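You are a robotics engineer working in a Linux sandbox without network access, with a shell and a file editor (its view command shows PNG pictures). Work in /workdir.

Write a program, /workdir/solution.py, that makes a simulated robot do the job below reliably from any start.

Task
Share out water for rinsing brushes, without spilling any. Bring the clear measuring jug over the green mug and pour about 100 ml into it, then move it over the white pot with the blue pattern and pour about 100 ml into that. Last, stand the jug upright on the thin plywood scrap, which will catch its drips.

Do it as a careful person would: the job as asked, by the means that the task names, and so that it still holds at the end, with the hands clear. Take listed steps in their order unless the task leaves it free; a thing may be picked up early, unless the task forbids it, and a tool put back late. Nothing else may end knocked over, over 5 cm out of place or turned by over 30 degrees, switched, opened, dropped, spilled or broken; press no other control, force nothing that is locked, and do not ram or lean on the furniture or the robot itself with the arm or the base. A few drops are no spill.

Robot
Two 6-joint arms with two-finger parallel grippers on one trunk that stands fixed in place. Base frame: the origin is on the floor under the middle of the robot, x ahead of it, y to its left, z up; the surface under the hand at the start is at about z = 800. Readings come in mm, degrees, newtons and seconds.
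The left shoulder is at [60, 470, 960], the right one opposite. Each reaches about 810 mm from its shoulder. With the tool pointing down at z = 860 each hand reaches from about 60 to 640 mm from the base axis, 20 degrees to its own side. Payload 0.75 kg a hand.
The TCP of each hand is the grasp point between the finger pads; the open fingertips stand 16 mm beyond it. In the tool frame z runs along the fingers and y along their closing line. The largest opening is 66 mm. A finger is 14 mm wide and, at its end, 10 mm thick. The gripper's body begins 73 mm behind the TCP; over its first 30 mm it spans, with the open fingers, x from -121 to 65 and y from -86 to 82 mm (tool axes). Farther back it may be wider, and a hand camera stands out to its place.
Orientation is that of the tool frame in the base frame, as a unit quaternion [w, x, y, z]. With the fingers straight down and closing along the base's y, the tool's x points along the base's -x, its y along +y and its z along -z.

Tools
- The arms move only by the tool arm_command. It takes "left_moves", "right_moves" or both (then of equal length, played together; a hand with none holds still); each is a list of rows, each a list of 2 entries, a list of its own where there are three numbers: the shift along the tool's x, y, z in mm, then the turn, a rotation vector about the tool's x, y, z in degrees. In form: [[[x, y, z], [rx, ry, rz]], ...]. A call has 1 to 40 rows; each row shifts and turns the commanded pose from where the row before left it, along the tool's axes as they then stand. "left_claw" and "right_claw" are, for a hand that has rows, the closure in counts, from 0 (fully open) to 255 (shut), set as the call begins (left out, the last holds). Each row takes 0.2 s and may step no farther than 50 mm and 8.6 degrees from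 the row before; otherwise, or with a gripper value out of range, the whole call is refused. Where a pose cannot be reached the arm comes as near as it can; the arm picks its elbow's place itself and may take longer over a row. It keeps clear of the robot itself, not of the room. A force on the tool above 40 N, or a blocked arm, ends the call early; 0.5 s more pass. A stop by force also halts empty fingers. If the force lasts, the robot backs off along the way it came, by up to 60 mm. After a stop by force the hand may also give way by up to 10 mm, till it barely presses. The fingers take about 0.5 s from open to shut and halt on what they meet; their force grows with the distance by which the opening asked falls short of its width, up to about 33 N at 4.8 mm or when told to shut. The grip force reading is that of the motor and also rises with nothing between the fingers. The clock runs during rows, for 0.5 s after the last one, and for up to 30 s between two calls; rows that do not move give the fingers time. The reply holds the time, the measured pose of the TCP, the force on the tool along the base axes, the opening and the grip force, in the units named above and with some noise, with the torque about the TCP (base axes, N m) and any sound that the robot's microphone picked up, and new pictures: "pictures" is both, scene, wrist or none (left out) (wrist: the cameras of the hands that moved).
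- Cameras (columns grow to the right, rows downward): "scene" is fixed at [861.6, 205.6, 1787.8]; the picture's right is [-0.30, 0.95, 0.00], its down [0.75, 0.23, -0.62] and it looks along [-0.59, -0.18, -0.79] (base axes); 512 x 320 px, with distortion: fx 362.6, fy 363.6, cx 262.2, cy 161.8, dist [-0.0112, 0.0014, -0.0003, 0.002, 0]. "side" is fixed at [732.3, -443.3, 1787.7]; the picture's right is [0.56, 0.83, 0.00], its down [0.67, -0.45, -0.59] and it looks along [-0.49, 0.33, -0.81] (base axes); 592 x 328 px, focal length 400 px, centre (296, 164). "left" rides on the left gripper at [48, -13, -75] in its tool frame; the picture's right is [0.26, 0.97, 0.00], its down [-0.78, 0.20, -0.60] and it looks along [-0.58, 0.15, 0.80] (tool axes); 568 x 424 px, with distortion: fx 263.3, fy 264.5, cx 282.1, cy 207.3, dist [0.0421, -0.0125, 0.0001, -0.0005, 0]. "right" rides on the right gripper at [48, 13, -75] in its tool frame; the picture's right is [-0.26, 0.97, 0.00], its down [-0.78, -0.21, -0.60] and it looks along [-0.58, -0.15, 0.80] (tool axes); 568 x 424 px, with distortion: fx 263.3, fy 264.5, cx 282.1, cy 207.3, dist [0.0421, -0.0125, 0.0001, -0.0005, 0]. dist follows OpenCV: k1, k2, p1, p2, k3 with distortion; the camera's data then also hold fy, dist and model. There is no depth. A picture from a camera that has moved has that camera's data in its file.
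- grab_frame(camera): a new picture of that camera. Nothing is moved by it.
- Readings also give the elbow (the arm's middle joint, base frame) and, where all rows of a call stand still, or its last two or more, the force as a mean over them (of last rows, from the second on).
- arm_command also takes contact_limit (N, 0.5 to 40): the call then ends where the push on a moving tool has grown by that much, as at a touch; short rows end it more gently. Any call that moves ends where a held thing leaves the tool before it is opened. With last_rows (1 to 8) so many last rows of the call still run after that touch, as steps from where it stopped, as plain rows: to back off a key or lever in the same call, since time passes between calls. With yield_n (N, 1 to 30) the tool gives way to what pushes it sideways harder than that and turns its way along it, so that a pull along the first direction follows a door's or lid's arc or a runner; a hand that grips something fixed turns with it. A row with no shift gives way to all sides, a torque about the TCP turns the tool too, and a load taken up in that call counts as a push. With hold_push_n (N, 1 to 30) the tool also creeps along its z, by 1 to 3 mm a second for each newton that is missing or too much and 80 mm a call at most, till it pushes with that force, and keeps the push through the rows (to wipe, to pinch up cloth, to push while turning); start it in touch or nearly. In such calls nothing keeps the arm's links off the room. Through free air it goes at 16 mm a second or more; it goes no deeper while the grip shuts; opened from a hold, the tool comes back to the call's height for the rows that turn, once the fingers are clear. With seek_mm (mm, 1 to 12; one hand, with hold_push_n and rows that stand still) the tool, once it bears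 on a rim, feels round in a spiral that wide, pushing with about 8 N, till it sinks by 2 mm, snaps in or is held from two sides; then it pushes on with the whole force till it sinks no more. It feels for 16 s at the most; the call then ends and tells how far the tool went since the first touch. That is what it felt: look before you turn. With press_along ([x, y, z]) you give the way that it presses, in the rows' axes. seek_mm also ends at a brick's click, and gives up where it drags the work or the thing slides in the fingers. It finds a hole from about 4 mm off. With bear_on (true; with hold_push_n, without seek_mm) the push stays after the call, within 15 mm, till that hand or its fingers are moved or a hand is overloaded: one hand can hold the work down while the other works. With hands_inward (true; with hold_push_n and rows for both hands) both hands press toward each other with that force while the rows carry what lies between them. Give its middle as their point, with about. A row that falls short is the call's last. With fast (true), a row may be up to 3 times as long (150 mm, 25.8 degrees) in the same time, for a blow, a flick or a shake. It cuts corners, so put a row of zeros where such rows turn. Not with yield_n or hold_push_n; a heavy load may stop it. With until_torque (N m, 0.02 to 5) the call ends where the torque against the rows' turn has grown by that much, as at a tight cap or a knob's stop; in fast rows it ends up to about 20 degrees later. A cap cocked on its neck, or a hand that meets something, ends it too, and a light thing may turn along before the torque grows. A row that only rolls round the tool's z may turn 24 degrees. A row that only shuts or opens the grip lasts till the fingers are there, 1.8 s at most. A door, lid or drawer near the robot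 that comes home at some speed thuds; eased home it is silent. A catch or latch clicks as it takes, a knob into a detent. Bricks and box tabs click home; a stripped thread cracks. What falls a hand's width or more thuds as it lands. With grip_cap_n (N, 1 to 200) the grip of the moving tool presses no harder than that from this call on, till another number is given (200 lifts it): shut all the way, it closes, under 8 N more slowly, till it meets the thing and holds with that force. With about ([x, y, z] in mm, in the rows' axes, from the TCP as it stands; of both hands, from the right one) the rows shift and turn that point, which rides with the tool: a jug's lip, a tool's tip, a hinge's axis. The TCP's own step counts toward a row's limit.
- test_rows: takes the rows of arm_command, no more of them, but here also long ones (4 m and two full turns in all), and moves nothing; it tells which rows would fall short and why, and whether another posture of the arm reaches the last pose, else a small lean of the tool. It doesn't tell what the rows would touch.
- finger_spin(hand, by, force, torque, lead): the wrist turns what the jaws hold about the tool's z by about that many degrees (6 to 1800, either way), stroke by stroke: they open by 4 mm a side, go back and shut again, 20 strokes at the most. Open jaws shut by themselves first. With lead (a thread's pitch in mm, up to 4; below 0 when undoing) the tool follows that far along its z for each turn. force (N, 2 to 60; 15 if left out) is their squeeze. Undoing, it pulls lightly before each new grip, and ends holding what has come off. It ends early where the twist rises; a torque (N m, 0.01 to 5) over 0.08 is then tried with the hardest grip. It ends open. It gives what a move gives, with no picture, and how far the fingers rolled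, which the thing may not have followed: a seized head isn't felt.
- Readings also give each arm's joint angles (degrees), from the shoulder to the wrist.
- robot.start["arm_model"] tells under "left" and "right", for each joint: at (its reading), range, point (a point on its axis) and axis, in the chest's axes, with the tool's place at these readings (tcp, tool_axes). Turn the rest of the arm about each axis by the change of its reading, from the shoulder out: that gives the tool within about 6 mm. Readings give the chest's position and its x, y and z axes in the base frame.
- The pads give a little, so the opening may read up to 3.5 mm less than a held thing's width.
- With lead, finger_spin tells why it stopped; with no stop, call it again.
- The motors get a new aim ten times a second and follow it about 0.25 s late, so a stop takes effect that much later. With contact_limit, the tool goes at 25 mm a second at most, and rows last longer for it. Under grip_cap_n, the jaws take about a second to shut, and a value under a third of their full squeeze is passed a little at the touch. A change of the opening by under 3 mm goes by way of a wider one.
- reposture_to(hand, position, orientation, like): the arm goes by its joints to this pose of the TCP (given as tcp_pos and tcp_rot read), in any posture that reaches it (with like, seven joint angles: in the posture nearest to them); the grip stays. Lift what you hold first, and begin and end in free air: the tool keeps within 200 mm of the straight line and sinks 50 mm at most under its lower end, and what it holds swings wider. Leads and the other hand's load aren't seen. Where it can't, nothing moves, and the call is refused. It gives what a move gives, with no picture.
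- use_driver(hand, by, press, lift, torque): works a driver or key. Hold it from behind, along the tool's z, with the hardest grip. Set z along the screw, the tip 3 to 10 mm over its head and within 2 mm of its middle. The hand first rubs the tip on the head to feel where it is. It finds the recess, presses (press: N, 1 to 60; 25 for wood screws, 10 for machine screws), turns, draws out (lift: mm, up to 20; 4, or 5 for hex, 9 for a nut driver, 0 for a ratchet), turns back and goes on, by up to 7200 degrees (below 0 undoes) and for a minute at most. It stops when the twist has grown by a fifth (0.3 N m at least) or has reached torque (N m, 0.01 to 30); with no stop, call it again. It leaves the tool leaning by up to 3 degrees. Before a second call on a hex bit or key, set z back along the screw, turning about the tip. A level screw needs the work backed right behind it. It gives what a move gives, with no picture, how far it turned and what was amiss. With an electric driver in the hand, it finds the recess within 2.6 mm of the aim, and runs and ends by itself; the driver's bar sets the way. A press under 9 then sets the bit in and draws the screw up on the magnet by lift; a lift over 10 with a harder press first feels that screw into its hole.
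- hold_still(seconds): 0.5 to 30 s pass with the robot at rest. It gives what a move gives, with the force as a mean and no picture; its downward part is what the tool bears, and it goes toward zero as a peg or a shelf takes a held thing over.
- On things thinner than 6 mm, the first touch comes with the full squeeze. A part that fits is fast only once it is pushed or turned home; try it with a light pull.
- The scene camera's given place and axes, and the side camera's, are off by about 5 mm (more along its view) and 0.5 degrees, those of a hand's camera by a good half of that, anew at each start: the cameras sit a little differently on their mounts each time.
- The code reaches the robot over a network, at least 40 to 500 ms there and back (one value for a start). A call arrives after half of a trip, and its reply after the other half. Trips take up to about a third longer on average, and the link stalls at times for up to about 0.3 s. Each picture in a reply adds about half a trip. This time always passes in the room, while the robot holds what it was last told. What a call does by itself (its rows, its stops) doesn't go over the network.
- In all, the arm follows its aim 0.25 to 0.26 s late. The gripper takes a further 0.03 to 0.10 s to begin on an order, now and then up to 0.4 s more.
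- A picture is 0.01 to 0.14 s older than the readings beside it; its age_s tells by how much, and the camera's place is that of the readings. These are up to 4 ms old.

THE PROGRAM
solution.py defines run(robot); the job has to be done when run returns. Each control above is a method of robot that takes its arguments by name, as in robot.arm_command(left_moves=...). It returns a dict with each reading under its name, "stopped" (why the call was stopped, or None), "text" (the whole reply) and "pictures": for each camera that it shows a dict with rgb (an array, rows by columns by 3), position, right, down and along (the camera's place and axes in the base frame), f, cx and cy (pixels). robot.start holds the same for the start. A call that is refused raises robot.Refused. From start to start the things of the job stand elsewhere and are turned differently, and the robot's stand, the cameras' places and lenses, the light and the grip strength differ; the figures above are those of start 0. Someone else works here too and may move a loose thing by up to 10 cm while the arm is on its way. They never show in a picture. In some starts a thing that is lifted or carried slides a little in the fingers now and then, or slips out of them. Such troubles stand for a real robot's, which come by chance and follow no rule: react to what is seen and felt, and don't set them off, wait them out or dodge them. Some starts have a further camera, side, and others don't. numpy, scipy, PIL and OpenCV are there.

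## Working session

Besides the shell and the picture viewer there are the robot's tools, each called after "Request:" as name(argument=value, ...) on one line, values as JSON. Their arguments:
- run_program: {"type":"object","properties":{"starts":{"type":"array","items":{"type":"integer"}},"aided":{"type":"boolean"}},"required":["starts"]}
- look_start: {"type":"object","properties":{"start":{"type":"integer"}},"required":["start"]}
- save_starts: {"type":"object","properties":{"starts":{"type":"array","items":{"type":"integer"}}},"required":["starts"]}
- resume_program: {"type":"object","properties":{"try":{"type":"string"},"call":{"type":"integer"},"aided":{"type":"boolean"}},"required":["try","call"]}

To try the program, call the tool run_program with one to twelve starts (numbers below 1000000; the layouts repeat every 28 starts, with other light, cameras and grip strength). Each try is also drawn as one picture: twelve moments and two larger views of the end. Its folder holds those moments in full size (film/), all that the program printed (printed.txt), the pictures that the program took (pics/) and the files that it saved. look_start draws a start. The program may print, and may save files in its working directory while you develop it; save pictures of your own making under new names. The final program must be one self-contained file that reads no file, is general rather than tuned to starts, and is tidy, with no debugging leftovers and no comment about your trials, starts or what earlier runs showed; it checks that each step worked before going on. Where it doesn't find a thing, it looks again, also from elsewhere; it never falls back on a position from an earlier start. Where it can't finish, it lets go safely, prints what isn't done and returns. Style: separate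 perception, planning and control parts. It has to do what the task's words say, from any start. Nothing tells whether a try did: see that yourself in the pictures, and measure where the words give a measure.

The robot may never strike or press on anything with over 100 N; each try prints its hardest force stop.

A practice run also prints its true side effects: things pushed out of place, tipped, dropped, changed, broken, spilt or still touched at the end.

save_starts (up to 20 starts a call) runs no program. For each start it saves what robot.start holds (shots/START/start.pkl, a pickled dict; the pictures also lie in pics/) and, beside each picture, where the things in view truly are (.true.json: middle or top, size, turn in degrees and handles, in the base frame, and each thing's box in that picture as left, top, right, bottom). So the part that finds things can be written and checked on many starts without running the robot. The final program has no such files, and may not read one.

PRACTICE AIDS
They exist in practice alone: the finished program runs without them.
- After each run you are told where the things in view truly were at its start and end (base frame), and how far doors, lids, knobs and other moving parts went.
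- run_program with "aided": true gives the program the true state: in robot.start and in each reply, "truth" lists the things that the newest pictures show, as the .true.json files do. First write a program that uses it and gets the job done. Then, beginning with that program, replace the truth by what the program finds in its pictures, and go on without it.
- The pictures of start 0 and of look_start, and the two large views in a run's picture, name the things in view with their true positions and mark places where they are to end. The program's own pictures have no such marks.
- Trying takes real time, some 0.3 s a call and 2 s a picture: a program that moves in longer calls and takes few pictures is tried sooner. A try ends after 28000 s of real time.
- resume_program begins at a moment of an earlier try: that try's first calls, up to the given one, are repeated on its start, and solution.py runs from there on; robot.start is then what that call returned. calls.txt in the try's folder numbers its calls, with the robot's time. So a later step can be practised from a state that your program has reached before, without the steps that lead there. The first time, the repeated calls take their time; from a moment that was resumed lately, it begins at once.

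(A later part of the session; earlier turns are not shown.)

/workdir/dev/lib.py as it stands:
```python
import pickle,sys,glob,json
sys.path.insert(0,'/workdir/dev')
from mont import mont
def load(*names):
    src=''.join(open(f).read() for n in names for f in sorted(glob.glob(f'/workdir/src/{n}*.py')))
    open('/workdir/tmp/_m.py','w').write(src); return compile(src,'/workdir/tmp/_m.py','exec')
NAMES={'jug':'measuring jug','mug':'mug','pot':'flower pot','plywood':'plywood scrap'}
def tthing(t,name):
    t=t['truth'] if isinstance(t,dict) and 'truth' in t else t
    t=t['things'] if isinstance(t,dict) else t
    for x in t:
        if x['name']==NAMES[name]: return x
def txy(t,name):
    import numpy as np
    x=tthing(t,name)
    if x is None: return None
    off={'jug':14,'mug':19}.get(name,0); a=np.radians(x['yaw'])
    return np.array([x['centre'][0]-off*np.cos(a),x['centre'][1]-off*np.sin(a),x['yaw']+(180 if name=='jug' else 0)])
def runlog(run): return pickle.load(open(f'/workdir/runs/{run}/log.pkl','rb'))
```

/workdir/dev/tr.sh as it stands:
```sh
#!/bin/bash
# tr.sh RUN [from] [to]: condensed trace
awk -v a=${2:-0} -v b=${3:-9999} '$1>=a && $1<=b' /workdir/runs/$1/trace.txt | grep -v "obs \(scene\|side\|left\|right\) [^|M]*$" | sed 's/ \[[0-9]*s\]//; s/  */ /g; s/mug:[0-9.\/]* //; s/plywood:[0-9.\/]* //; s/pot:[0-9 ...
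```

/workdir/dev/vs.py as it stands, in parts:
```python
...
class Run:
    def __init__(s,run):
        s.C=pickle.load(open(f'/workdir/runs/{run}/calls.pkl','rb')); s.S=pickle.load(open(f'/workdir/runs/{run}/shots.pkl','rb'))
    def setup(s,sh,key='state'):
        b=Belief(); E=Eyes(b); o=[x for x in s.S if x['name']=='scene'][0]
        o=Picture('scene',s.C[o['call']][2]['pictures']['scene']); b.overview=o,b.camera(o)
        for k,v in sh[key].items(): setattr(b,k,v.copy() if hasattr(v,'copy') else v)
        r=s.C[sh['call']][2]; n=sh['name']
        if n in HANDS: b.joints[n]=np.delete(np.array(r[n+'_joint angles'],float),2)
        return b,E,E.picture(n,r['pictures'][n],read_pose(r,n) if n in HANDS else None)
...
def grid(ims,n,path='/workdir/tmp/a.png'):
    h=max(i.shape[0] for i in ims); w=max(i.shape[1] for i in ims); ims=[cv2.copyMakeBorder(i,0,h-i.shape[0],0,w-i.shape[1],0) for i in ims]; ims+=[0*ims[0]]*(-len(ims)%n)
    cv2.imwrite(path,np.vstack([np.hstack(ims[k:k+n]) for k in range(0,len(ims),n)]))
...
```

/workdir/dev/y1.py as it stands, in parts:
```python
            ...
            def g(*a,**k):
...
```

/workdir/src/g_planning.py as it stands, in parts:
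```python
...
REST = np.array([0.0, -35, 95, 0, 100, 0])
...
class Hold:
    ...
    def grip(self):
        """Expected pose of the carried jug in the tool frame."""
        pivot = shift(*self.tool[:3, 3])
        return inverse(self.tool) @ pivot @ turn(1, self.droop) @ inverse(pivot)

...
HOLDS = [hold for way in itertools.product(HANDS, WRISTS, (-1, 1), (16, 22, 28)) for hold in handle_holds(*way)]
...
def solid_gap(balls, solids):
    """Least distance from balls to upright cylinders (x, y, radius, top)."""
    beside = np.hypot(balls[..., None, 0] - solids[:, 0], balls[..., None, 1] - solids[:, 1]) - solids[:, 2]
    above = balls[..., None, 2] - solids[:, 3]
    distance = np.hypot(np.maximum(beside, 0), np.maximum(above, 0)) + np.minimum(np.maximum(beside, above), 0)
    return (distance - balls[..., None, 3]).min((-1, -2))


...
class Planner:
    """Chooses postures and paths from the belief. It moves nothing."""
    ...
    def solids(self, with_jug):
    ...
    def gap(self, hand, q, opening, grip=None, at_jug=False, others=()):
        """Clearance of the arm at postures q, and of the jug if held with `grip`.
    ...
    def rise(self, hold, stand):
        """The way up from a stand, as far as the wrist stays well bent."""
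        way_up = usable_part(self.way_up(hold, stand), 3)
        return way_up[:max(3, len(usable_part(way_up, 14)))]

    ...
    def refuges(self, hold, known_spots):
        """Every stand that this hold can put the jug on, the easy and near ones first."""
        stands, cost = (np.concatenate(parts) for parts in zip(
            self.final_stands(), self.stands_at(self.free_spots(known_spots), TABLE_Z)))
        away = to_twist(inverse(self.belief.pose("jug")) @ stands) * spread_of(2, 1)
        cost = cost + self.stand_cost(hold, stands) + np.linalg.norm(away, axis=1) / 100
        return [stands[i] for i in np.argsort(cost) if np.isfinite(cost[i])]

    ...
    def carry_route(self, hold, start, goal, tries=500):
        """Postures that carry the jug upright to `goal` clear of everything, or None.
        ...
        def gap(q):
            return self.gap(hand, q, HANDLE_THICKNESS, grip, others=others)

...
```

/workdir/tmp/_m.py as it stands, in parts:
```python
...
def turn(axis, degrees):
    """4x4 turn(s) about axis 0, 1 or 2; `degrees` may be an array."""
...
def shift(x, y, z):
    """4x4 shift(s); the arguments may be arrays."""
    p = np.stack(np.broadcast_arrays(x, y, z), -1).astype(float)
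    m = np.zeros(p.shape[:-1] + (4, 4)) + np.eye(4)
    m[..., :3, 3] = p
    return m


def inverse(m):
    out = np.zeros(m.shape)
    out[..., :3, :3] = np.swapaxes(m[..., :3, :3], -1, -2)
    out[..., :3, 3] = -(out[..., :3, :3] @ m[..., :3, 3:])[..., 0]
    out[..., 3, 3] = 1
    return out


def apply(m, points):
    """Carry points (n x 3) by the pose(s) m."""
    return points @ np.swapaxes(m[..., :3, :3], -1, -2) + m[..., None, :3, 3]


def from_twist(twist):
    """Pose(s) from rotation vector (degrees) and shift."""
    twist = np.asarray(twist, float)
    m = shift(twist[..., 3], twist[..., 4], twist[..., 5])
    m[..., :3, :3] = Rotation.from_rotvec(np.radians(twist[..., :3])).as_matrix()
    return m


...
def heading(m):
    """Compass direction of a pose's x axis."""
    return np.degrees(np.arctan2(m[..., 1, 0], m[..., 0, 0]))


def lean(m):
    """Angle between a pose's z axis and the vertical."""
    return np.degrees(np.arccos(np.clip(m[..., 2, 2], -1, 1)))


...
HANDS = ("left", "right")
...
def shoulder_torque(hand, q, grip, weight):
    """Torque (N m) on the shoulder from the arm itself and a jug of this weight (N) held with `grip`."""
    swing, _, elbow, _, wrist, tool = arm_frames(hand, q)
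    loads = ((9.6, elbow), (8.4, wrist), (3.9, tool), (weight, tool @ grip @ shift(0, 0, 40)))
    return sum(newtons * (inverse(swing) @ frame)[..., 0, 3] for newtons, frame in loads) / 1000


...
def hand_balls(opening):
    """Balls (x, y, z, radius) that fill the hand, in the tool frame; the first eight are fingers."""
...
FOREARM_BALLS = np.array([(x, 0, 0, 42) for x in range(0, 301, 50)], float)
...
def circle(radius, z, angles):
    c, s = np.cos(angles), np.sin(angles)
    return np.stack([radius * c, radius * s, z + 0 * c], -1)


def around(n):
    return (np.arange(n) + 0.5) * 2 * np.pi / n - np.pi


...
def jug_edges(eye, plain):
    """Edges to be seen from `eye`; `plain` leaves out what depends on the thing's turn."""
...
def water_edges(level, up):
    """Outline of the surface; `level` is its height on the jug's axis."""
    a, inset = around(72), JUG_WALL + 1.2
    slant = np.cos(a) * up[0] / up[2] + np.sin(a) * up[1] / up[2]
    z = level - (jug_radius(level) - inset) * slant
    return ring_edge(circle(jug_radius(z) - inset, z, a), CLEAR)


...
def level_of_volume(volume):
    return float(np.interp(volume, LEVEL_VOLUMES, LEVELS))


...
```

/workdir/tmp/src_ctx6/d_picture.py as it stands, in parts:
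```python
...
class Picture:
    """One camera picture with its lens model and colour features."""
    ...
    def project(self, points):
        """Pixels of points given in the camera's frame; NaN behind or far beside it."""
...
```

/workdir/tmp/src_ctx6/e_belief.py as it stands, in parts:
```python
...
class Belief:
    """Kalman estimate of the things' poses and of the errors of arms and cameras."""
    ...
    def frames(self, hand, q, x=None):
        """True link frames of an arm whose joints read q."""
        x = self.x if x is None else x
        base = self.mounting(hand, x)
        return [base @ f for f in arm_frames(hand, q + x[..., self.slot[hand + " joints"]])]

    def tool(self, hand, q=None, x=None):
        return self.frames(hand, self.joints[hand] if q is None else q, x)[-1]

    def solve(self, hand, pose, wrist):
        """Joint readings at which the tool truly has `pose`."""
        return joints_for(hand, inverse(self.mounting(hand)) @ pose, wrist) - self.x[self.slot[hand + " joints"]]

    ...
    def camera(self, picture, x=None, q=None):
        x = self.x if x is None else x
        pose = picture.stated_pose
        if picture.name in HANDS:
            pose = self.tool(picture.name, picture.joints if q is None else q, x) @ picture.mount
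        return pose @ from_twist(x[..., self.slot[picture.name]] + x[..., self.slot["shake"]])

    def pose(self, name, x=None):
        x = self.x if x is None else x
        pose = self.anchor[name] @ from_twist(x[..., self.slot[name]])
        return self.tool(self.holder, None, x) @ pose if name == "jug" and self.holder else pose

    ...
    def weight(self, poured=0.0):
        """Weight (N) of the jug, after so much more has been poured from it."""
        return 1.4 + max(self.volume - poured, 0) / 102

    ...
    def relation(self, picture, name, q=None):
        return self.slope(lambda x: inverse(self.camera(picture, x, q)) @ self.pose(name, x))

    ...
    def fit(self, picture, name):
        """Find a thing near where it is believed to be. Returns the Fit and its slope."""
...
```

View /workdir/runs/035_start89/film.png

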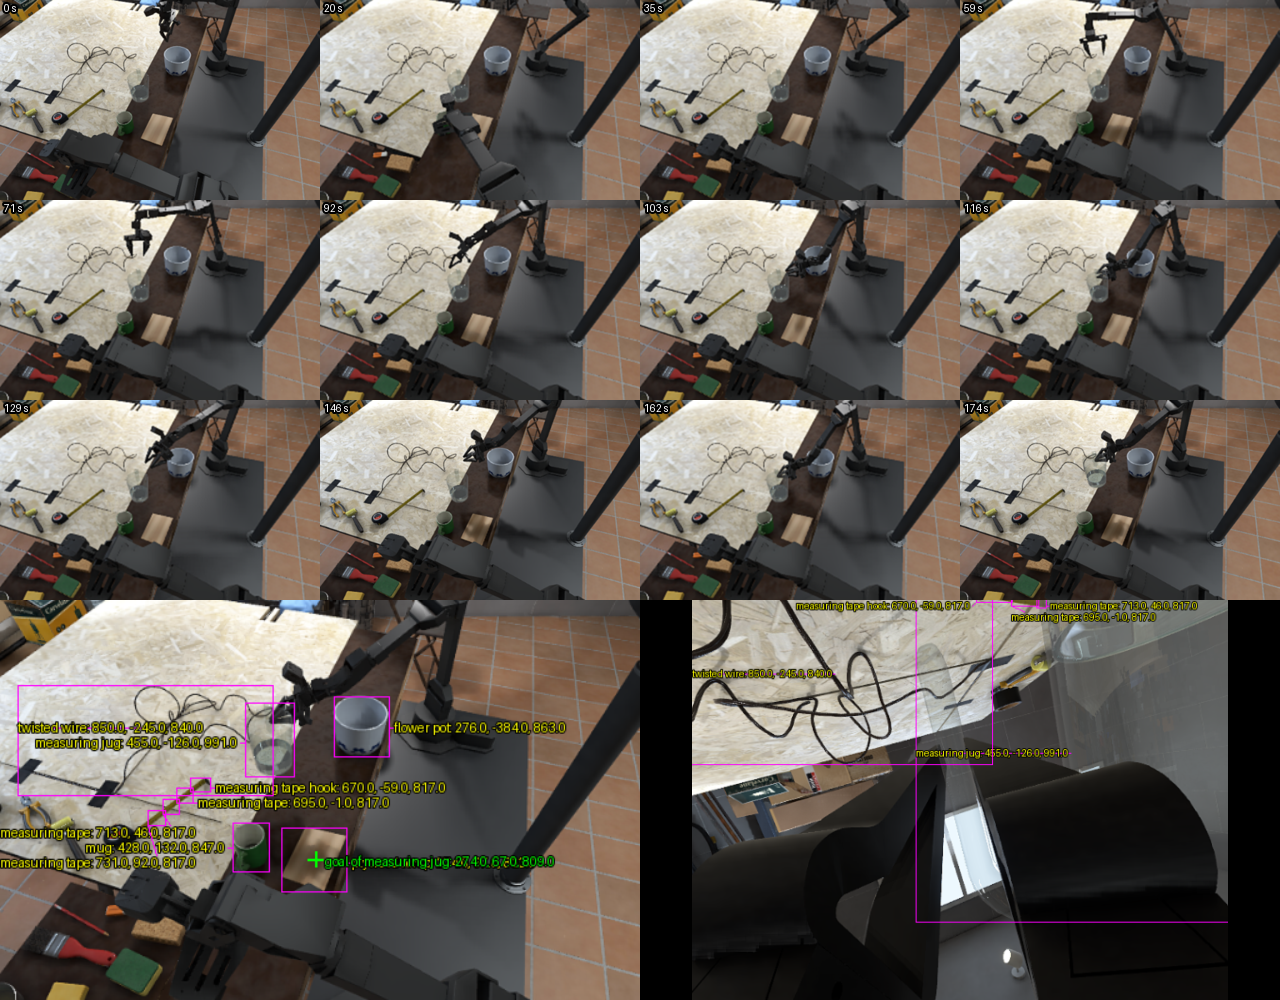

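```bash
cd /workdir/dev; cat > o3.py <<'E'
from vs import *
R=Run(sys.argv[1]); H=sys.argv[2]; ims=[]
for c in map(int,sys.argv[3:]):
    sh=[x for x in R.S if x['call']==c][-1]; b,E,p=R.setup(sh,'after'); P=Planner(b)
    balls=b.balls(H); S=P.solids(False); g=np.array([solid_gap(x[None],S) for x in balls]); o=np.argsort(g)[:4]
    print(c,p.name,b.joints[H],'pot',b.pose('pot')[:2,3],[(int(i),round(float(g[i]))) for i in o],balls[o[0]])
    z=4; im=cv2.resize(p.rgb[...,::-1],None,fx=z,fy=z,interpolation=cv2.INTER_CUBIC); im=(255*(im/255.)**.6).astype(np.uint8); im2=im.copy()
    cam=inverse(b.camera(p)); pts=apply(cam,balls[:,:3]); px=p.project(pts)
    for x,r,d in zip(px,balls[:,3],pts[:,2]):
        if np.isfinite(x).all(): cv2.circle(im2,tuple(np.rint((x+.5)*z).astype(int).tolist()),int(r*p.focal[0]/d*z),(0,255,255),1)
    ctr=p.project(apply(cam,(b.tool(H)@shift(0,0,-170))[None,:3,3]))[0]*z
    ims+=[cv2.getRectSubPix(i,(640,500),tuple(ctr.tolist())) for i in (im,im2)]
grid(ims,2)
E
python o3.py 035_start89 right 42 43; python - <<'E'
from vs import *
R=Run('035_start89'); sh=[x for x in R.S if x['call']==44][-1]; b,E,p=R.setup(sh,'after'); P=Planner(b); print(b.x[b.slot['right joints']],b.x[b.slot['right base']])
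for c in range(40,53):
    r=R.C[c][2]
    if 't' not in r: continue
    q=np.delete(np.array(r['right_joint angles']),2); balls=b.balls('right',q); S=P.solids(False); g=np.array([solid_gap(x[None],S) for x in balls]); o=np.argsort(g)[:4]
    t=[x for x in r.get('truth') or [] if x['name']=='flower pot']
    print(c,[(int(i),round(float(g[i]))) for i in o],balls[o[0]],t and t[0]['centre'])
print(len(hand_balls(0)))
E
```

```text
42 scene [ 43.7  12.9 138.6  29.4 -44.  -14.5] pot [ 296.1 -396.2] [(34, -18), (26, 14), (14, 17), (33, 18)] [  62.  -471.8  960.1   48. ]
43 side [ 43.7  12.9 138.6  29.4 -44.  -14.5] pot [ 296.1 -396.2] [(34, -18), (26, 14), (14, 17), (33, 18)] [  62.  -471.7  960.1   48. ]
[ 0.2 -0.   0.2  0.   0.4 -1. ] [ 0.2  0.2  0.   2.  -1.7  0.1]
40 [(34, -18), (35, 42), (20, 80), (21, 90)] [  62.  -471.7  960.1   48. ] [298.0, -395.0, 863.0]
41 [(34, -18), (26, 14), (14, 17), (33, 18)] [  62.  -471.7  960.1   48. ] [298.0, -395.0, 863.0]
44 [(34, -18), (26, 14), (14, 17), (33, 18)] [  62.  -471.7  960.1   48. ] [298.0, -395.0, 863.0]
45 [(34, -18), (33, 15), (26, 21), (25, 38)] [  62.  -471.7  960.1   48. ] [311.0, -384.0, 875.0]
46 [(34, -18), (33, 14), (26, 26), (35, 38)] [  62.  -471.7  960.1   48. ] [321.0, -380.0, 881.0]
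47 [(34, -18), (33, 14), (26, 26), (35, 38)] [  62.  -471.7  960.1   48. ] [321.0, -380.0, 881.0]
48 [(34, -18), (33, 14), (26, 26), (35, 38)] [  62.  -471.7  960.1   48. ] [321.0, -380.0, 881.0]
49 [(34, -18), (33, 13), (26, 25), (35, 38)] [  62.  -471.7  960.1   48. ] [303.0, -390.0, 869.0]
50 [(34, -18), (33, 13), (26, 25), (35, 38)] [  62.  -471.7  960.1   48. ] [276.0, -384.0, 863.0]
51 [(34, -18), (33, 13), (26, 25), (35, 38)] [  62.  -471.7  960.1   48. ] [276.0, -384.0, 863.0]
52 [(34, -18), (26, 15), (14, 19), (33, 19)] [  62.  -471.7  960.1   48. ] [276.0, -384.0, 863.0]
27
```

View /workdir/tmp/a.png

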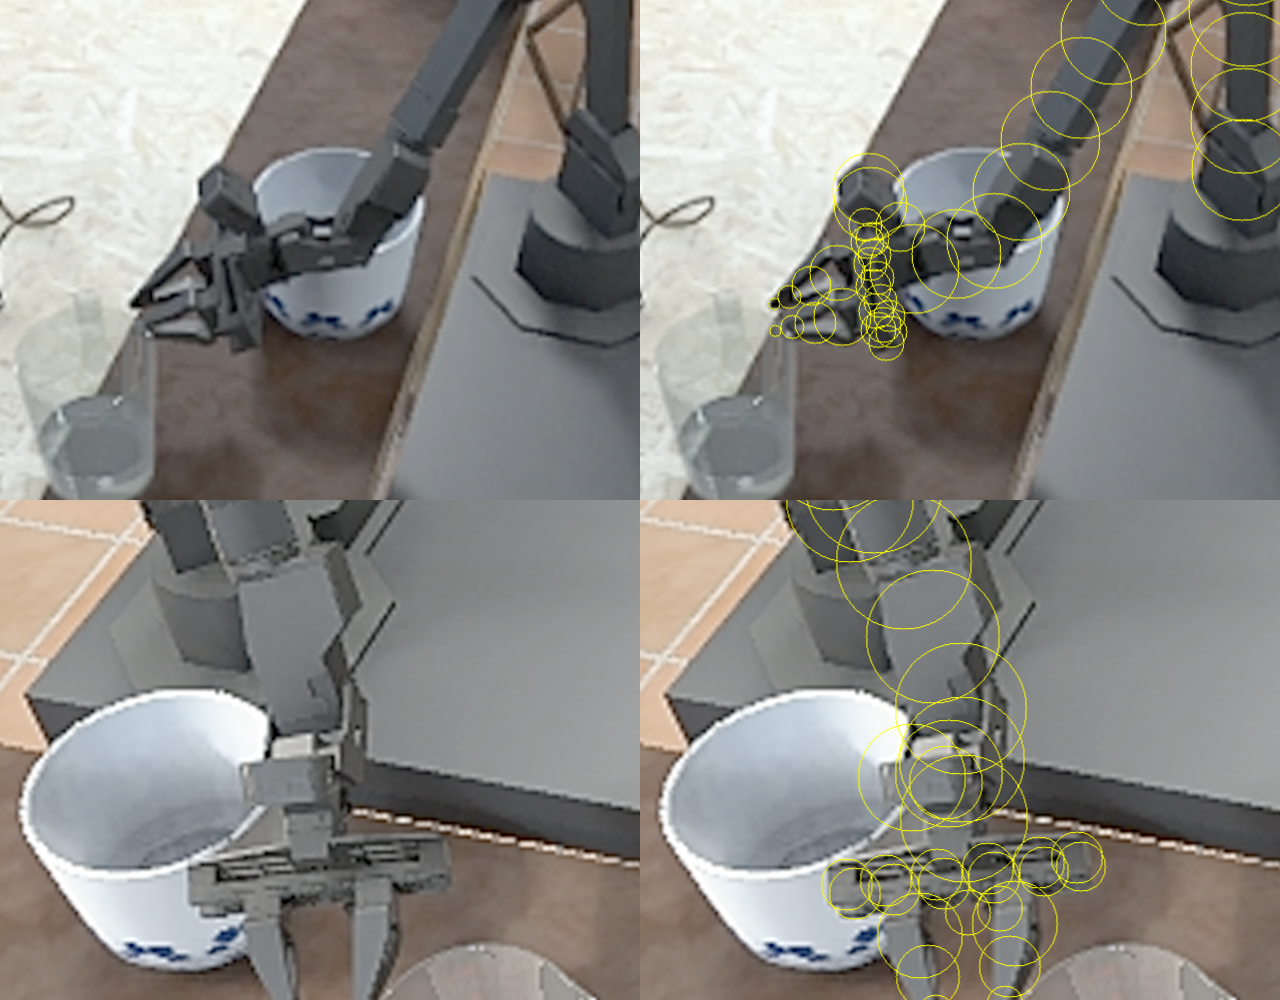

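```bash
cd /workdir/dev; cat > cv1.py <<'E'
from vs import *
import os
G={4:((-70,100),(-70,70),(-85,85)),3:((-20,160),(-70,70),(-85,85)),2:((-70,220),(-70,70),(-85,85)),5:((-140,90),(-105,105),(-160,30))}
grids={k:np.stack(np.meshgrid(*[np.arange(a,b+1,4.) for a,b in v],indexing='ij'),-1) for k,v in G.items()}
hit={k:np.zeros(g.shape[:3]) for k,g in grids.items()}; cnt={k:np.zeros(g.shape[:3]) for k,g in grids.items()}
n=0
for run in sorted(glob.glob('/workdir/runs/03[45]_*')):
    R=Run(os.path.basename(run))
    for cam in('scene','side'):
        S=[s for s in R.S if s['kind']=='obs' and s['name']==cam]
        if len(S)<12: continue
        ims=np.array([R.C[s['call']][2]['pictures'][cam]['rgb'] for s in S]); bg=np.percentile(ims,70,axis=0)
        usable=(bg.max(-1)>75)
        for s,im in list(zip(S,ims))[2:]:
            b=Belief()
            for k,v in s['after'].items(): setattr(b,k,v)
            p=Picture(cam,R.C[s['call']][2]['pictures'][cam]); fg=np.abs(im-bg).max(-1)>0.22*bg.max(-1); C=inverse(b.camera(p))
            for H in HANDS:
                if np.abs(b.joints[H]-REST).max()<10: continue
                F=b.frames(H,b.joints[H]); n+=1
                for k,g in grids.items():
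                    px=np.nan_to_num(p.project(apply(C@F[k],g.reshape(-1,3))),nan=-1).round().astype(int)
                    ok=(px[:,0]>=0)&(px[:,1]>=0)&(px[:,0]<fg.shape[1])&(px[:,1]<fg.shape[0]); px[~ok]=0
                    ok&=usable[px[:,1],px[:,0]]
                    cnt[k]+=ok.reshape(g.shape[:3]); hit[k]+=(ok&fg[px[:,1],px[:,0]]).reshape(g.shape[:3])
    print(run,n,flush=True)
pickle.dump((grids,hit,cnt),open('/workdir/tmp/carve.pkl','wb'))
E
time python cv1.py | tail -1
cat > cv2v.py <<'E'
from vs import *
grids,hit,cnt=pickle.load(open('/workdir/tmp/carve.pkl','rb')); ims=[]
def model(k):
    if k==5: return hand_balls(30)
    if k==2: return FOREARM_BALLS
    if k==3: return FOREARM_BALLS-[200,0,0,0]
    if 'WRIST_BALLS' in globals(): return np.vstack([WRIST_BALLS,[(0,0,0,42),(74.8,0,0,40)]])
    return np.array([(0,0,0,42),(34.8,0,0,40),(74.8,0,0,40)])
for k,g in grids.items():
    f=hit[k]/np.maximum(cnt[k],1)
    for ax in range(3):
        m=f.max(ax); o=[i for i in range(3) if i!=ax]; lo=g[0,0,0,o]; z=6
        im=cv2.resize((np.clip((m.T-.6)/.35,0,1)*255).astype(np.uint8),None,fx=z,fy=z,interpolation=cv2.INTER_NEAREST); im=cv2.cvtColor(im,cv2.COLOR_GRAY2BGR)
        P=lambda v:tuple(np.rint((np.array(v)-lo)/4*z+z/2).astype(int).tolist())
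        for bl in model(k): cv2.circle(im,P(bl[o]),int(bl[3]/4*z),(0,200,255),1)
        cv2.drawMarker(im,P((0,0)),(0,0,255)); im=im[::-1].copy(); cv2.putText(im,f"link{k} {'xyz'[o[0]]}-{'xyz'[o[1]]}",(3,14),0,.5,(0,255,0),1); ims.append(im)
grid(ims,3)
E
python cv2v.py
```

```text
/workdir/runs/035_start89 1026
real	0m51.718s
user	1m38.397s
sys	0m0.646s
```

View /workdir/tmp/a.png

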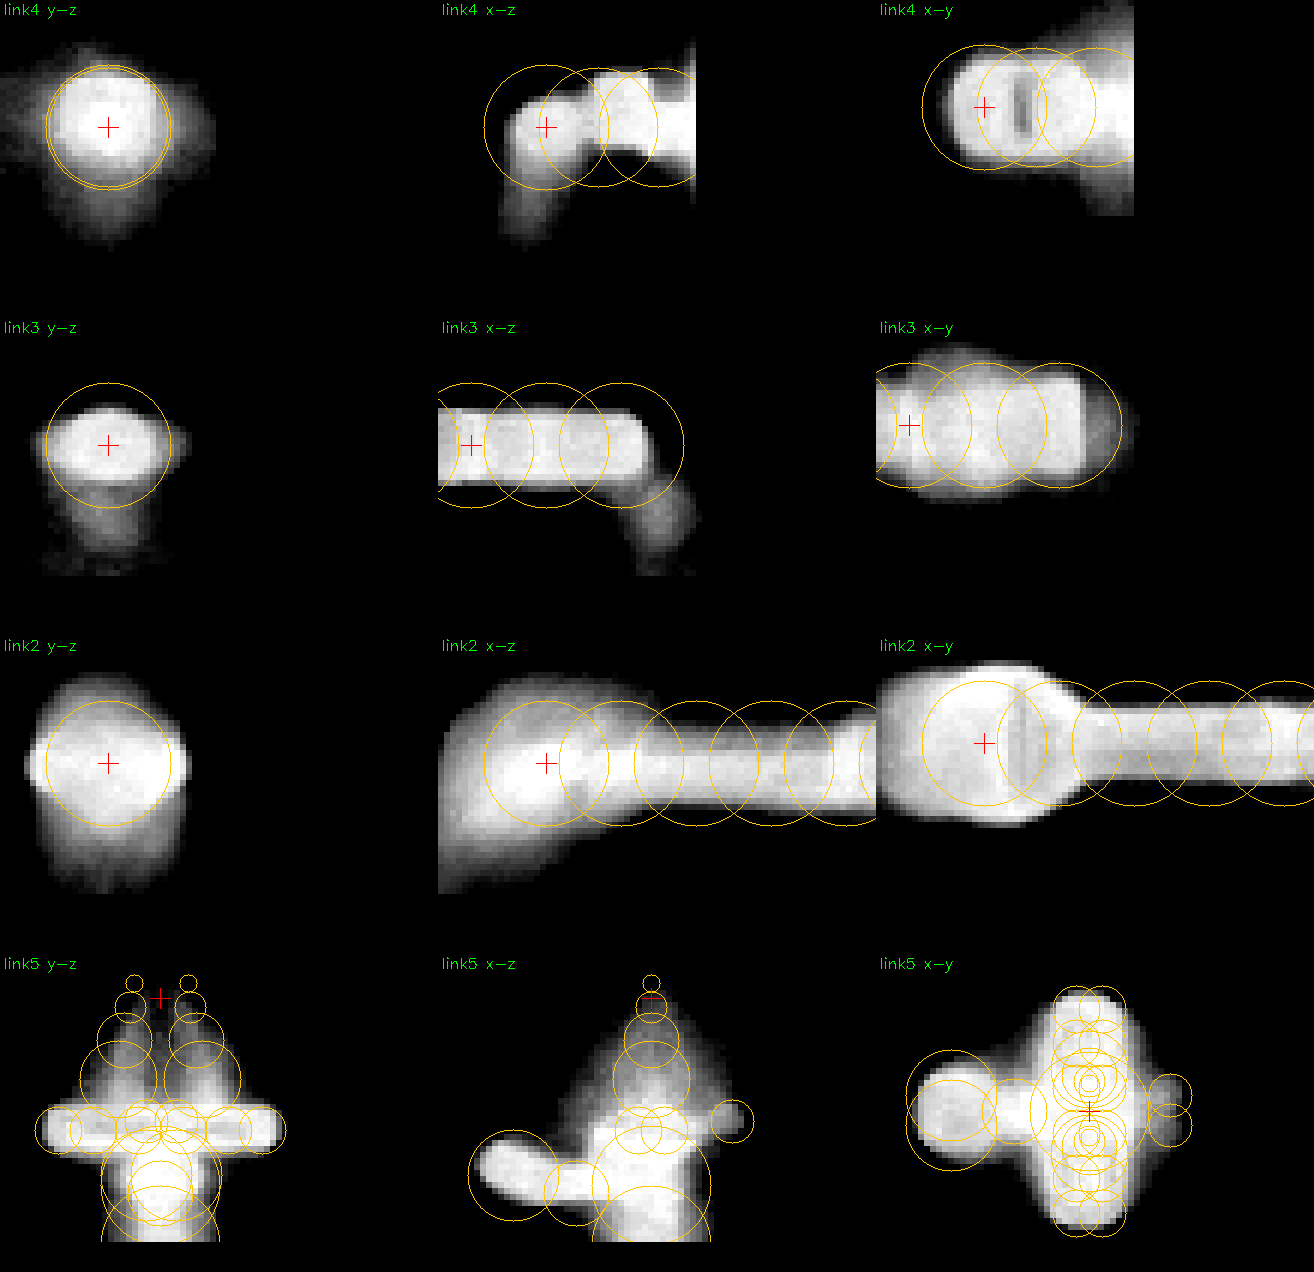

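```bash
cd /workdir/dev; python - <<'E'
from vs import *
R=Run('035_start89'); sh=[x for x in R.S if x['call']==44][-1]; b,E,p=R.setup(sh,'after'); P=Planner(b)
for c in (44,45,46,48,49):
    r=R.C[c][2]; print(c,[x for x in r['truth'] if x['name']=='flower pot'],r['right_moment'],r.get('sound'))
r=R.C[44][2]; q=np.delete(np.array(r['right_joint angles']),2); F=b.frames('right',q)
rim=apply(shift(298,-395,800),circle(82.3,125,around(48)))
T=apply(inverse(F[5]),rim); W=apply(inverse(F[4]),rim); L=apply(inverse(F[3]),rim)
for a,t,w,l in zip(rim,T,W,L):
    if np.hypot(*t[:2])<100: print(a,'tool',t,'wrist',w,'fore',l)
print(R.C[49][2]['text'][:900])
print(R.C[0][2]['arm_model']['right'])
E
```

```text
44 [{'name': 'flower pot', 'centre': [298.0, -395.0, 863.0], 'size': [164.0, 160.0, 125.0], 'yaw': 77.0, 'tilt': 0, 'foot_top_z': [800.0, 925.0]}] [-1.12, 1.19, -0.36] None
45 [{'name': 'flower pot', 'centre': [311.0, -384.0, 875.0], 'size': [164.0, 160.0, 125.0], 'yaw': 73.0, 'tilt': 14, 'foot_top_z': [788.0, 963.0]}] [-1.56, 0.74, -0.47] None
46 [{'name': 'flower pot', 'centre': [321.0, -380.0, 881.0], 'size': [164.0, 160.0, 125.0], 'yaw': 73.0, 'tilt': 22, 'foot_top_z': [780.0, 982.0]}] [-1.74, 0.95, -0.11] None
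48 [{'name': 'flower pot', 'centre': [321.0, -380.0, 881.0], 'size': [164.0, 160.0, 125.0], 'yaw': 73.0, 'tilt': 22, 'foot_top_z': [780.0, 982.0]}] [-3.36, 2.95, 0.18] None
49 [{'name': 'flower pot', 'centre': [303.0, -390.0, 869.0], 'size': [164.0, 160.0, 125.0], 'yaw': 71.0, 'tilt': 7, 'foot_top_z': [795.0, 944.0]}] [0.13, -0.45, -0.05] None
[ 359.9 -340.7  925. ] tool [  20.9  -90.6 -110.7] wrist [ 89.1 -92.9   4.3] fore [161.6 -92.9  64.5]
[ 352.3 -333.1  925. ] tool [  22.2  -80.6 -114.5] wrist [ 85.3 -83.6   0.4] fore [161.5 -83.6  59.1]
[ 343.7 -326.6  925. ] tool [  23.9  -71.3 -119.5] wrist [ 80.3 -75.1  -3.8] fore [160.8 -75.1  52.6]
[ 334.4 -321.2  925. ] tool [  26.1  -62.7 -125.6] wrist [ 74.2 -67.4  -8.3] fore [159.4 -67.4  45.2]
[ 324.5 -317.1  925. ] tool [  28.7  -55.  -132.7] wrist [ 67.1 -60.6 -12.8] fore [157.4 -60.6  37. ]
[ 314.1 -314.3  925. ] tool [  31.6  -48.3 -140.6] wrist [ 59.2 -55.  -17.4] fore [154.9 -55.   28.2]
[ 303.4 -312.9  925. ] tool [  34.8  -42.8 -149.3] wrist [ 50.5 -50.6 -22. ] fore [151.7 -50.6  18.9]
[ 292.6 -312.9  925. ] tool [  38.3  -38.6 -158.6] wrist [ 41.2 -47.5 -26.4] fore [148.1 -47.5   9.3]
[ 281.9 -314.3  925. ] tool [  41.9  -35.7 -168.3] wrist [ 31.5 -45.7 -30.7] fore [144.  -45.7  -0.5]
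[ 271.5 -317.1  925. ] tool [  45.7  -34.2 -178.3] wrist [ 21.5 -45.2 -34.8] fore [139.6 -45.2 -10.3]
[ 261.6 -321.2  925. ] tool [  49.5  -34.1 -188.3] wrist [ 11.5 -46.1 -38.5] fore [134.9 -46.1 -20. ]
[ 252.3 -326.6  925. ] tool [  53.3  -35.3 -198.3] wrist [  1.5 -48.4 -41.8] fore [129.9 -48.4 -29.3]
[ 243.7 -333.1  925. ] tool [  57.1  -38.  -208. ] wrist [ -8.2 -52.  -44.7] fore [124.9 -52.  -38.1]
[ 236.1 -340.7  925. ] tool [  60.7  -42.  -217.3] wrist [-17.5 -56.8 -47.2] fore [119.8 -56.8 -46.2]
[ 229.6 -349.3  925. ] tool [  64.1  -47.3 -226.1] wrist [-26.3 -62.8 -49. ] fore [114.8 -62.8 -53.6]
[ 224.2 -358.6  925. ] tool [  67.3  -53.7 -234.1] wrist [-34.3 -69.9 -50.3] fore [109.9 -69.9 -60.1]
[ 220.1 -368.5  925. ] tool [  70.2  -61.3 -241.2] wrist [-41.4 -77.9 -51.1] fore [105.2 -77.9 -65.5]
t: 113.3
left_tcp_pos: [259.4, 470.1, 1204.5]
left_tcp_rot: [0.177, -0.005, 0.984, -0.001]
left_contact_force: [0.8, -0.3, 1.0]
left_mean force: [0.43, -0.15, 0.46]
left_moment: [0.02, 0.01, 0.01]
left_grip_width: 66.3
left_grip_force: 0.1
left_joint angles: [-0.1, -35.9, 0.0, 95.1, 0.1, 100.4, 0.4]
left_elbow: [-68.6, 470.0, 1236.4]
right_tcp_pos: [477.0, -195.7, 888.5]
right_tcp_rot: [0.563, -0.17, 0.803, 0.1]
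right_contact_force: [0.2, 0.0, -2.2]
right_mean force: [11.24, 12.74, 27.88]
right_moment: [0.13, -0.45, -0.05]
right_grip_width: 29.9
right_grip_force: 0.1
right_joint angles: [39.9, 21.7, 0.0, 128.0, 25.8, -41.4, -15.5]
right_elbow: [186.3, -363.3, 1219.7]
right joints allow a turn about the tool's z of: [190.0, -160.0]
chest position: [-0.1, 0.2, 959.9]
chest axes: [[1.0, 0.0, 0.0], [0.0, 1.0, 0.0], [0.0, 0.0, 1.0]]
stops so far: 1
stopped in row 3 (right hand): the arm was b
{'at': [37.61, -3.86, 0.0, 80.67, -0.03, 103.77, 37.56], 'range': [[-175.0, 175.0], [-104.0, 70.0], [0.0, 0.0], [2.0, 178.0], [-175.0, 175.0], [-105.0, 126.0], [-175.0, 175.0]], 'point': [[60.0, -470.0, -48.0], [60.0, -470.0, 0.0], [60.0, -470.0, 0.0], [91.1, -446.1, 303.3], [245.3, -327.3, 349.0], [322.4, -267.8, 371.8], [321.6, -268.5, 267.1]], 'axis': [[0.0, 0.0, 1.0], [-0.6103, 0.7922, 0.0], [0.0, 0.0, 0.0], [-0.6103, 0.7922, 0.0], [0.7713, 0.5941, 0.2283], [-0.6102, 0.7923, -0.0005], [-0.0076, -0.0065, -1.0]], 'slides': [False, False, False, False, False, False, False], 'tcp': [321.0, -269.1, 172.1], 'tool_axes': [[-1.0, 0.0001, 0.0068], [0.0, 1.0, -0.0065], [-0.0068, -0.0065, -1.0]]}
```

```bash
cd /workdir; dev/tr.sh 035_start77 24 49 | head -14; cd dev; cat > o4.py <<'E'
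from vs import *
for run,c,H in (('035_start89',82,'right'),('035_start77',None,'right')):
    R=Run(run); sh=[x for x in R.S if x['kind']=='obs'][-1]; b,E,p=R.setup(sh,'after'); P=Planner(b)
    h=replace(HOLDS[17],tool=inverse(b.grip()),droop=0,twist=0,wrist=int(np.sign(b.joints[H][4]))); q=b.joints[H]
    print(run,q,'gap',P.gap(H,q,12,h.grip),'torque',shoulder_torque(H,q,h.grip,b.weight()),'lean',lean(b.pose('jug')),b.pose('jug')[:3,3],heading(b.pose('jug')))
    for s in P.refuges(h,[tuple(b.pose('jug')[:2,3])])[:4]:
        r=P.rise(h,s); print(s[:2,3],heading(s),r[-1],[P.carry_route(h,q,g) is not None for g in r[:1:-1]])
    up=shift(*b.pose('jug')[:3,3])@turn(2,heading(b.pose('jug'))); print('upright here',b.solve(H,up@inverse(h.grip),h.wrist))
E
python o4.py
```

```text
 24 water 300
 25 t= 66 post(right,[jug],f) -> True
 26 water 302
 27 t= 70 next_leg([mug,pot],[[450.7,-123.9]],None,f) -> Leg(rHw1#22,['mug', 'pot'],[305, 167, 806, 120],plywood)
 27 t= 70 pick_up(rHw1#22) slide=[-3, -6, 7, -29, 0, -10] w=12.8
 27 t= 70 sight_jug(rHw1#22) -> True
 27 t= 70 post(right,[jug],f) -> True
 29 t= 76 draw_near(rHw1#22) -> True
 34 obs right MISSED jug
 39 obs right MISSED jug
 48 obs side jug:0.74/102 | lean 6.6 true 6 err [3, -1, 1] slid [-2, -6, 3, -29, 1, -11]
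 49 t= 115 next_leg([mug,pot],[[451.1,-124.2]],rHw1#held-nopour,f) -> Leg(rHw1#held-nopour,[],[450, -85, 800, 75],spot)
 49 t= 115 set_down([450, -85, 800, 75]) !! Trouble: there is no clear way to carry the jug
 49 t= 115 carry(a(6, 6)) !! Trouble: there is no clear way to carry the jug
035_start89 [ 38.2   2.6 120.7  72.  -14.4 -59.1] gap 80.66347333661692 torque 7.568461179703708 lean 3.8920127245127407 [ 446.8 -114.1  912.5] 113.68934781436192
[ 446.8 -114.1] 105.00000000000001 [ 43.1   0.4 114.6 111.7 -26.9 -93.4] [False, False, False, False, False, False]
[420. -85.] 105.00000000000001 [ 49.9   0.9 114.  110.7 -32.7 -89. ] [False, False, False, False, False, False]
[ 446.8 -114.1] 90.0 [ 51.4   2.4 112.2 111.4 -46.8 -80.9] [False, False, False, False, False, False]
[420. -85.] 90.0 [ 57.8   3.9 110.3 112.5 -52.3 -78.5] [False, False, False, False, False, False]
upright here [ 38.1   3.3 116.8 101.3 -13.9 -89.2]
035_start77 [ 64.1  30.1  82.  -57.9 108.4 126.9] gap 24.300006989476316 torque 9.510033929755533 lean 6.639909062048811 [ 442.  -120.7  904.7] 35.94988469175007
[ 442.  -120.7] 59.99999999999999 [ 64.4  13.5 106.6 -74.   87.9 129.9] [False, False, False, False, False, False]
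[ 420. -130.] 59.99999999999999 [ 67.   10.8 110.7 -72.8  89.8 131.6] [False, False, False, False, False, False]
[450. -85.] 59.99999999999999 [ 65.4  19.5  97.5 -73.5  89.4 126.9] [False, False, False, False, False, False]
[420. -85.] 59.99999999999999 [ 69.3  17.7 100.3 -71.7  92.5 128.6] [False, False, False, False, False, False]
upright here [ 66.3  32.   83.8 -61.3 111.  132.4]
```

```bash
cd /workdir; dev/tr.sh 035_start81 10 100; cd dev; python am.py 035; python - <<'E'
import pickle,glob
for r in sorted(glob.glob('/workdir/runs/03[45]*')):
    C=pickle.load(open(r+'/calls.pkl','rb')); print(r[-11:],[max(c[2].get(h+'_grip_force',0) for c in C) for h in('left','right')],'side' in C[0][2]['pictures'],end=' | ')
E
```

```text
 11 t= 25 inspect(plywood) -> True
 11 t= 25 post(left,[plywood],f) -> True
 14 t= 34 inspect(pot) -> True
 14 t= 34 post(right,[pot],f) -> True
 17 t= 42 inspect(jug) -> True
 17 t= 42 post(right,[jug],f) -> True
 19 t= 47 gauge() vol=304 poured={'mug': 0, 'pot': 0}
 19 t= 47 post(right,[jug],f) -> True
 20 water 306
 21 t= 53 post(right,[jug],f) -> True
 22 water 308
 23 t= 58 post(right,[jug],f) -> True
 24 water 306
 25 t= 62 post(right,[jug],f) -> True
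 26 water 296
 27 t= 67 next_leg([mug,pot],[[318.8,-192.1]],None,f) -> Leg(rHw-1#15,['mug', 'pot'],[430, 145, 806, 90],plywood)
 27 t= 67 pick_up(rHw-1#15) slide=[-1, 0, 2, 0, 0, 1] w=9.7
 27 t= 67 sight_jug(rHw-1#15) -> True
 27 t= 67 post(right,[jug],f) -> True
 31 t= 81 draw_near(rHw-1#15) -> True
 35 obs right MISSED jug
 49 obs side jug:0.89/82 | lean 1.0 true 0 err [3, -1, 0] slid [0, 0, -1, 0, 0, -1]
 50 t= 119 next_leg([mug,pot],[[318.7,-192.0]],rHw-1#held,f) -> Leg(rHw-1#held,['mug', 'pot'],[431, 144, 806, 90],plywood)
 50 t= 119 serve(mug) slide=[1, 1, 4, 0, 0, 3] w=9.6
 50 t= 119 carry(a(4, 6)) -> 0
 51 t= 128 arrive(a(6, 6),mug)
 51 t= 128 post(left,[jug,mug],f,a(6, 6)) -> True
 56 obs side jug:0.95/102 | lean 0.9 true 1 err [1, -1, 0] slid [1, 0, 1, 0, 1, 1]
 57 t= 140 pour(mug,90,0.0) -> 64.4 vol=205 poured={'mug': 99, 'pot': 0}
 57 t= 140 tip(mug,90,0,52.1,[22,4.0])
 58 t= 147 take_aim(mug,90,52.1) slide=[0, 0, 3, 0, -1, 1] w=9.6
 60 obs side jug:0.79/83 | lean 51.8 true 53 err [2, 0, -1] slid [0, 0, 0, 0, -1, 0]
 61 t= 148 tip(mug,90,52.1,56.1,[8,1.8])
 62 t= 152 tip(mug,90,56.1,63.4,[3,0.7])
 66 obs side jug:0.67/89 | lean 63.2 true 64 err [2, 1, -2] slid [-1, 0, 0, 0, 0, 1]
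 67 t= 161 tip(mug,90,63.4,64.4,[3,0.7])
 71 obs side jug:0.72/89 | lean 64.4 true 65 err [2, 1, -1] slid [0, 0, 0, 0, 0, 1]
 72 t= 170 tip(mug,90,64.4,52.1,[22,4.0])
 74 t= 176 upright(a(21, 6))
 77 t= 184 gauge() vol=169 poured={'mug': 135, 'pot': 0}
 77 obs left jug:0.71/94 | lean 1.3 true 0 err [0, -3, 0] slid [1, 1, 0, 0, 3, 1]
 77 water 168
 78 t= 185 carry(a(14, 6)) -> 0
 82 t= 200 post(left,[jug],f) -> True
 83 obs left jug:0.76/108 | lean 0.7 true 1 err [0, -2, -1] slid [1, 0, 1, 0, -2, 0]
 83 water 170
 84 t= 206 next_leg([pot],[[318.7,-192.0]],rHw-1#held,f) -> Leg(rHw-1#held,['pot'],[412, 146, 806, 105],plywood)
 84 t= 206 serve(pot) slide=[1, -1, 3, -2, -2, -2] w=9.2
 84 t= 206 carry(a(7, 6)) -> 0
 86 t= 220 arrive(a(6, 6),pot)
 86 t= 220 post(left,[jug,pot],f,a(6, 6)) -> True
 90 obs side jug:0.9/84 | lean 0.6 true 0 err [2, 0, 0] slid [0, -1, 0, 2, 0, -2]
 91 t= 232 pour(pot,50,0.0) -> 75.2 vol=72 poured={'mug': 135, 'pot': 97}
 91 t= 232 tip(pot,50,0,60.9,[22,4.0])
 92 t= 239 take_aim(pot,50,60.9) slide=[1, 0, 3, 1, 0, 0] w=9.5
 94 obs side jug:0.78/69 | lean 61.2 true 61 err [2, 0, -2] slid [0, 0, 0, 0, 0, -1]
 95 t= 240 tip(pot,50,60.9,64.9,[8,1.8])
 96 t= 244 tip(pot,50,64.9,74.5,[3,0.7])
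 100 obs side jug:0.78/76 | lean 74.4 true 75 err [2, 0, -2] slid [0, 0, -1, 0, 1, 0]
035_start76 [300, 300, 302, 296] | mug 64.3 [63, 64] cap 206 [198] | pot 72.6 [72, 72] cap 100 [109]
035_start77 [304, 302, 300, 302]
035_start78 [312, 308, 302, 306] | mug 64.4 [63, 64] cap 205 [196] | pot 72.4 [72, 72] cap 102 [91]
035_start79 [296, 304, 292, 282] | mug 65.0 [64, 65] cap 196 [190] | pot 72.6 [72, 74] cap 100 [80]
035_start80 [314, 306, 298, 298] | mug 64.1 [63, 64] cap 209 [192] | pot 72.1 [71, 73] cap 106 [105]
035_start81 [306, 308, 306, 296] | mug 64.4 [64, 65] cap 205 [168, 170] | pot 75.2 [61, 75, 76] cap 73 [65]
035_start82 [308, 296, 306, 306] | mug 64.0 [63, 64] cap 211 [196] | pot 72.2 [71, 73] cap 104 [103]
035_start83 [288, 290] | mug 65.4 [64, 66] cap 191 [176] | pot 74.2 [73, 74] cap 83 [71]
035_start87 [304, 286, 300, 292] | mug 65.0 [64, 65] cap 196 [196] | pot 73.0 [72, 72] cap 96 [105]
035_start89 [292, 284, 290, 284]
first 8 believed-true 0.01 0.34 gauge-cap -13.2 10.0 corr 0.56
second 8 believed-true -0.11 0.54 gauge-cap -4.3 9.7 corr 0.59
034_start57 [0.2, 21.7] True | 034_start58 [0.2, 26.5] True | 034_start64 [22.5, 22.8] True | 034_start67 [33.6, 33.6] True | 034_start72 [22.8, 22.7] True | 034_start74 [33.6, 33.4] True | 034_start75 [0.3, 32.4] True | 034_start90 [29.7, 29.7] True | 035_start76 [33.4, 33.8] True | 035_start77 [0.3, 23.3] True | 035_start78 [33.7, 33.7] True | 035_start79 [0.2, 24.7] True | 035_start80 [33.6, 33.5] True | 035_start81 [0.2, 28.7] True | 035_start82 [31.6, 31.6] True | 035_start83 [0.2, 33.6] True | 035_start87 [24.5, 24.8] True | 035_start89 [0.2, 28.2] True | 
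```

```bash
cd /workdir; grep -n '!!' runs/035_start76/trace.txt | cut -c1-140; python - <<'E'
import pickle
C=pickle.load(open('/workdir/runs/035_start76/calls.pkl','rb')); print([i for i,c in enumerate(C) if c[2].get('stopped')])
E
```

```text
105: 110 t=  250 set_down([361, 259, 806, 15]) !! Trouble: the right arm was stopped: stopped in row 7 (right hand): the force on the tool p
112: 119 t=  283   lower([361, 258, 806, 15],plywood) !! Trouble: the right arm was stopped: stopped in row 7 (right hand): the force on the
[119]
```

```bash
cd /workdir/dev; cat > wl.py <<'E'
# wl.py RUN:call ... : zoom on the water, plain and with the gauged level; prints the score peaks
from vs import *
ims=[];ims2=[]
for a in sys.argv[1:]:
    run,c=a.split(':'); R=Run(glob.glob(f'/workdir/runs/{run}')[0].split('/')[-1]); sh=[x for x in R.S if x['call']==int(c) and x['kind']=='level'][-1]; b,E,p=R.setup(sh)
    pose=b.relation(p,'jug')[0]; d=np.linalg.norm(pose[:3,3]); z=max(1,min(6,420/(140*p.focal[0]/d)))
    f=b.fit(p,'jug')[0]; pose=pose@from_twist(f.twist); eye=inverse(pose)[:3,3]
    im=cv2.resize(p.rgb[...,::-1],None,fx=z,fy=z,interpolation=cv2.INTER_CUBIC); im2=im.copy()
    def dots(P,col):
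        for px in p.project(apply(pose,P)): cv2.circle(im2,tuple(np.rint((px+.5)*z-.5).astype(int).tolist()),1,col,-1)
    dots(water_edges(level_of_volume(sh['volume']),b.pose('jug')[2,:3])[:,:3],(255,0,255)); dots(jug_edges(eye,False)[:,:3],(0,255,255))
    c0=p.project(apply(pose,np.array([[0,0,25.],[0,0,60]])))*z; ang=np.degrees(np.arctan2(*(c0[1]-c0[0])))
    M=cv2.getRotationMatrix2D(tuple(c0[0].tolist()),180-ang,1); M[:,2]+=np.array([215,190])-c0[0]
    a1,a2=(cv2.warpAffine(i,M,(430,340)) for i in(im,im2)); cv2.putText(a1,f"{a[-12:]} {sh['volume']:.0f} el{np.degrees(np.arctan2(eye[2]-25,np.hypot(*eye[:2]))):.0f} d{d:.0f}",(5,20),0,.6,(0,255,0),2); ims.append(a1); ims2.append(a2)
n=3; out=[]
for k in range(0,len(ims),n):
    pad=[0*ims[0]]*(n-len(ims[k:k+n])); out+=ims[k:k+n]+pad+ims2[k:k+n]+pad
grid(out,n)
E
grep water ../runs/035_start81/trace.txt | tr -s ' ' | tr '\n' ';'; python wl.py 035_start81:22 035_start81:77 035_start81:83
```

```text
 20 water 306; 22 water 308; 24 water 306; 26 water 296; 77 water 168; 83 water 170; 115 water 65;
```

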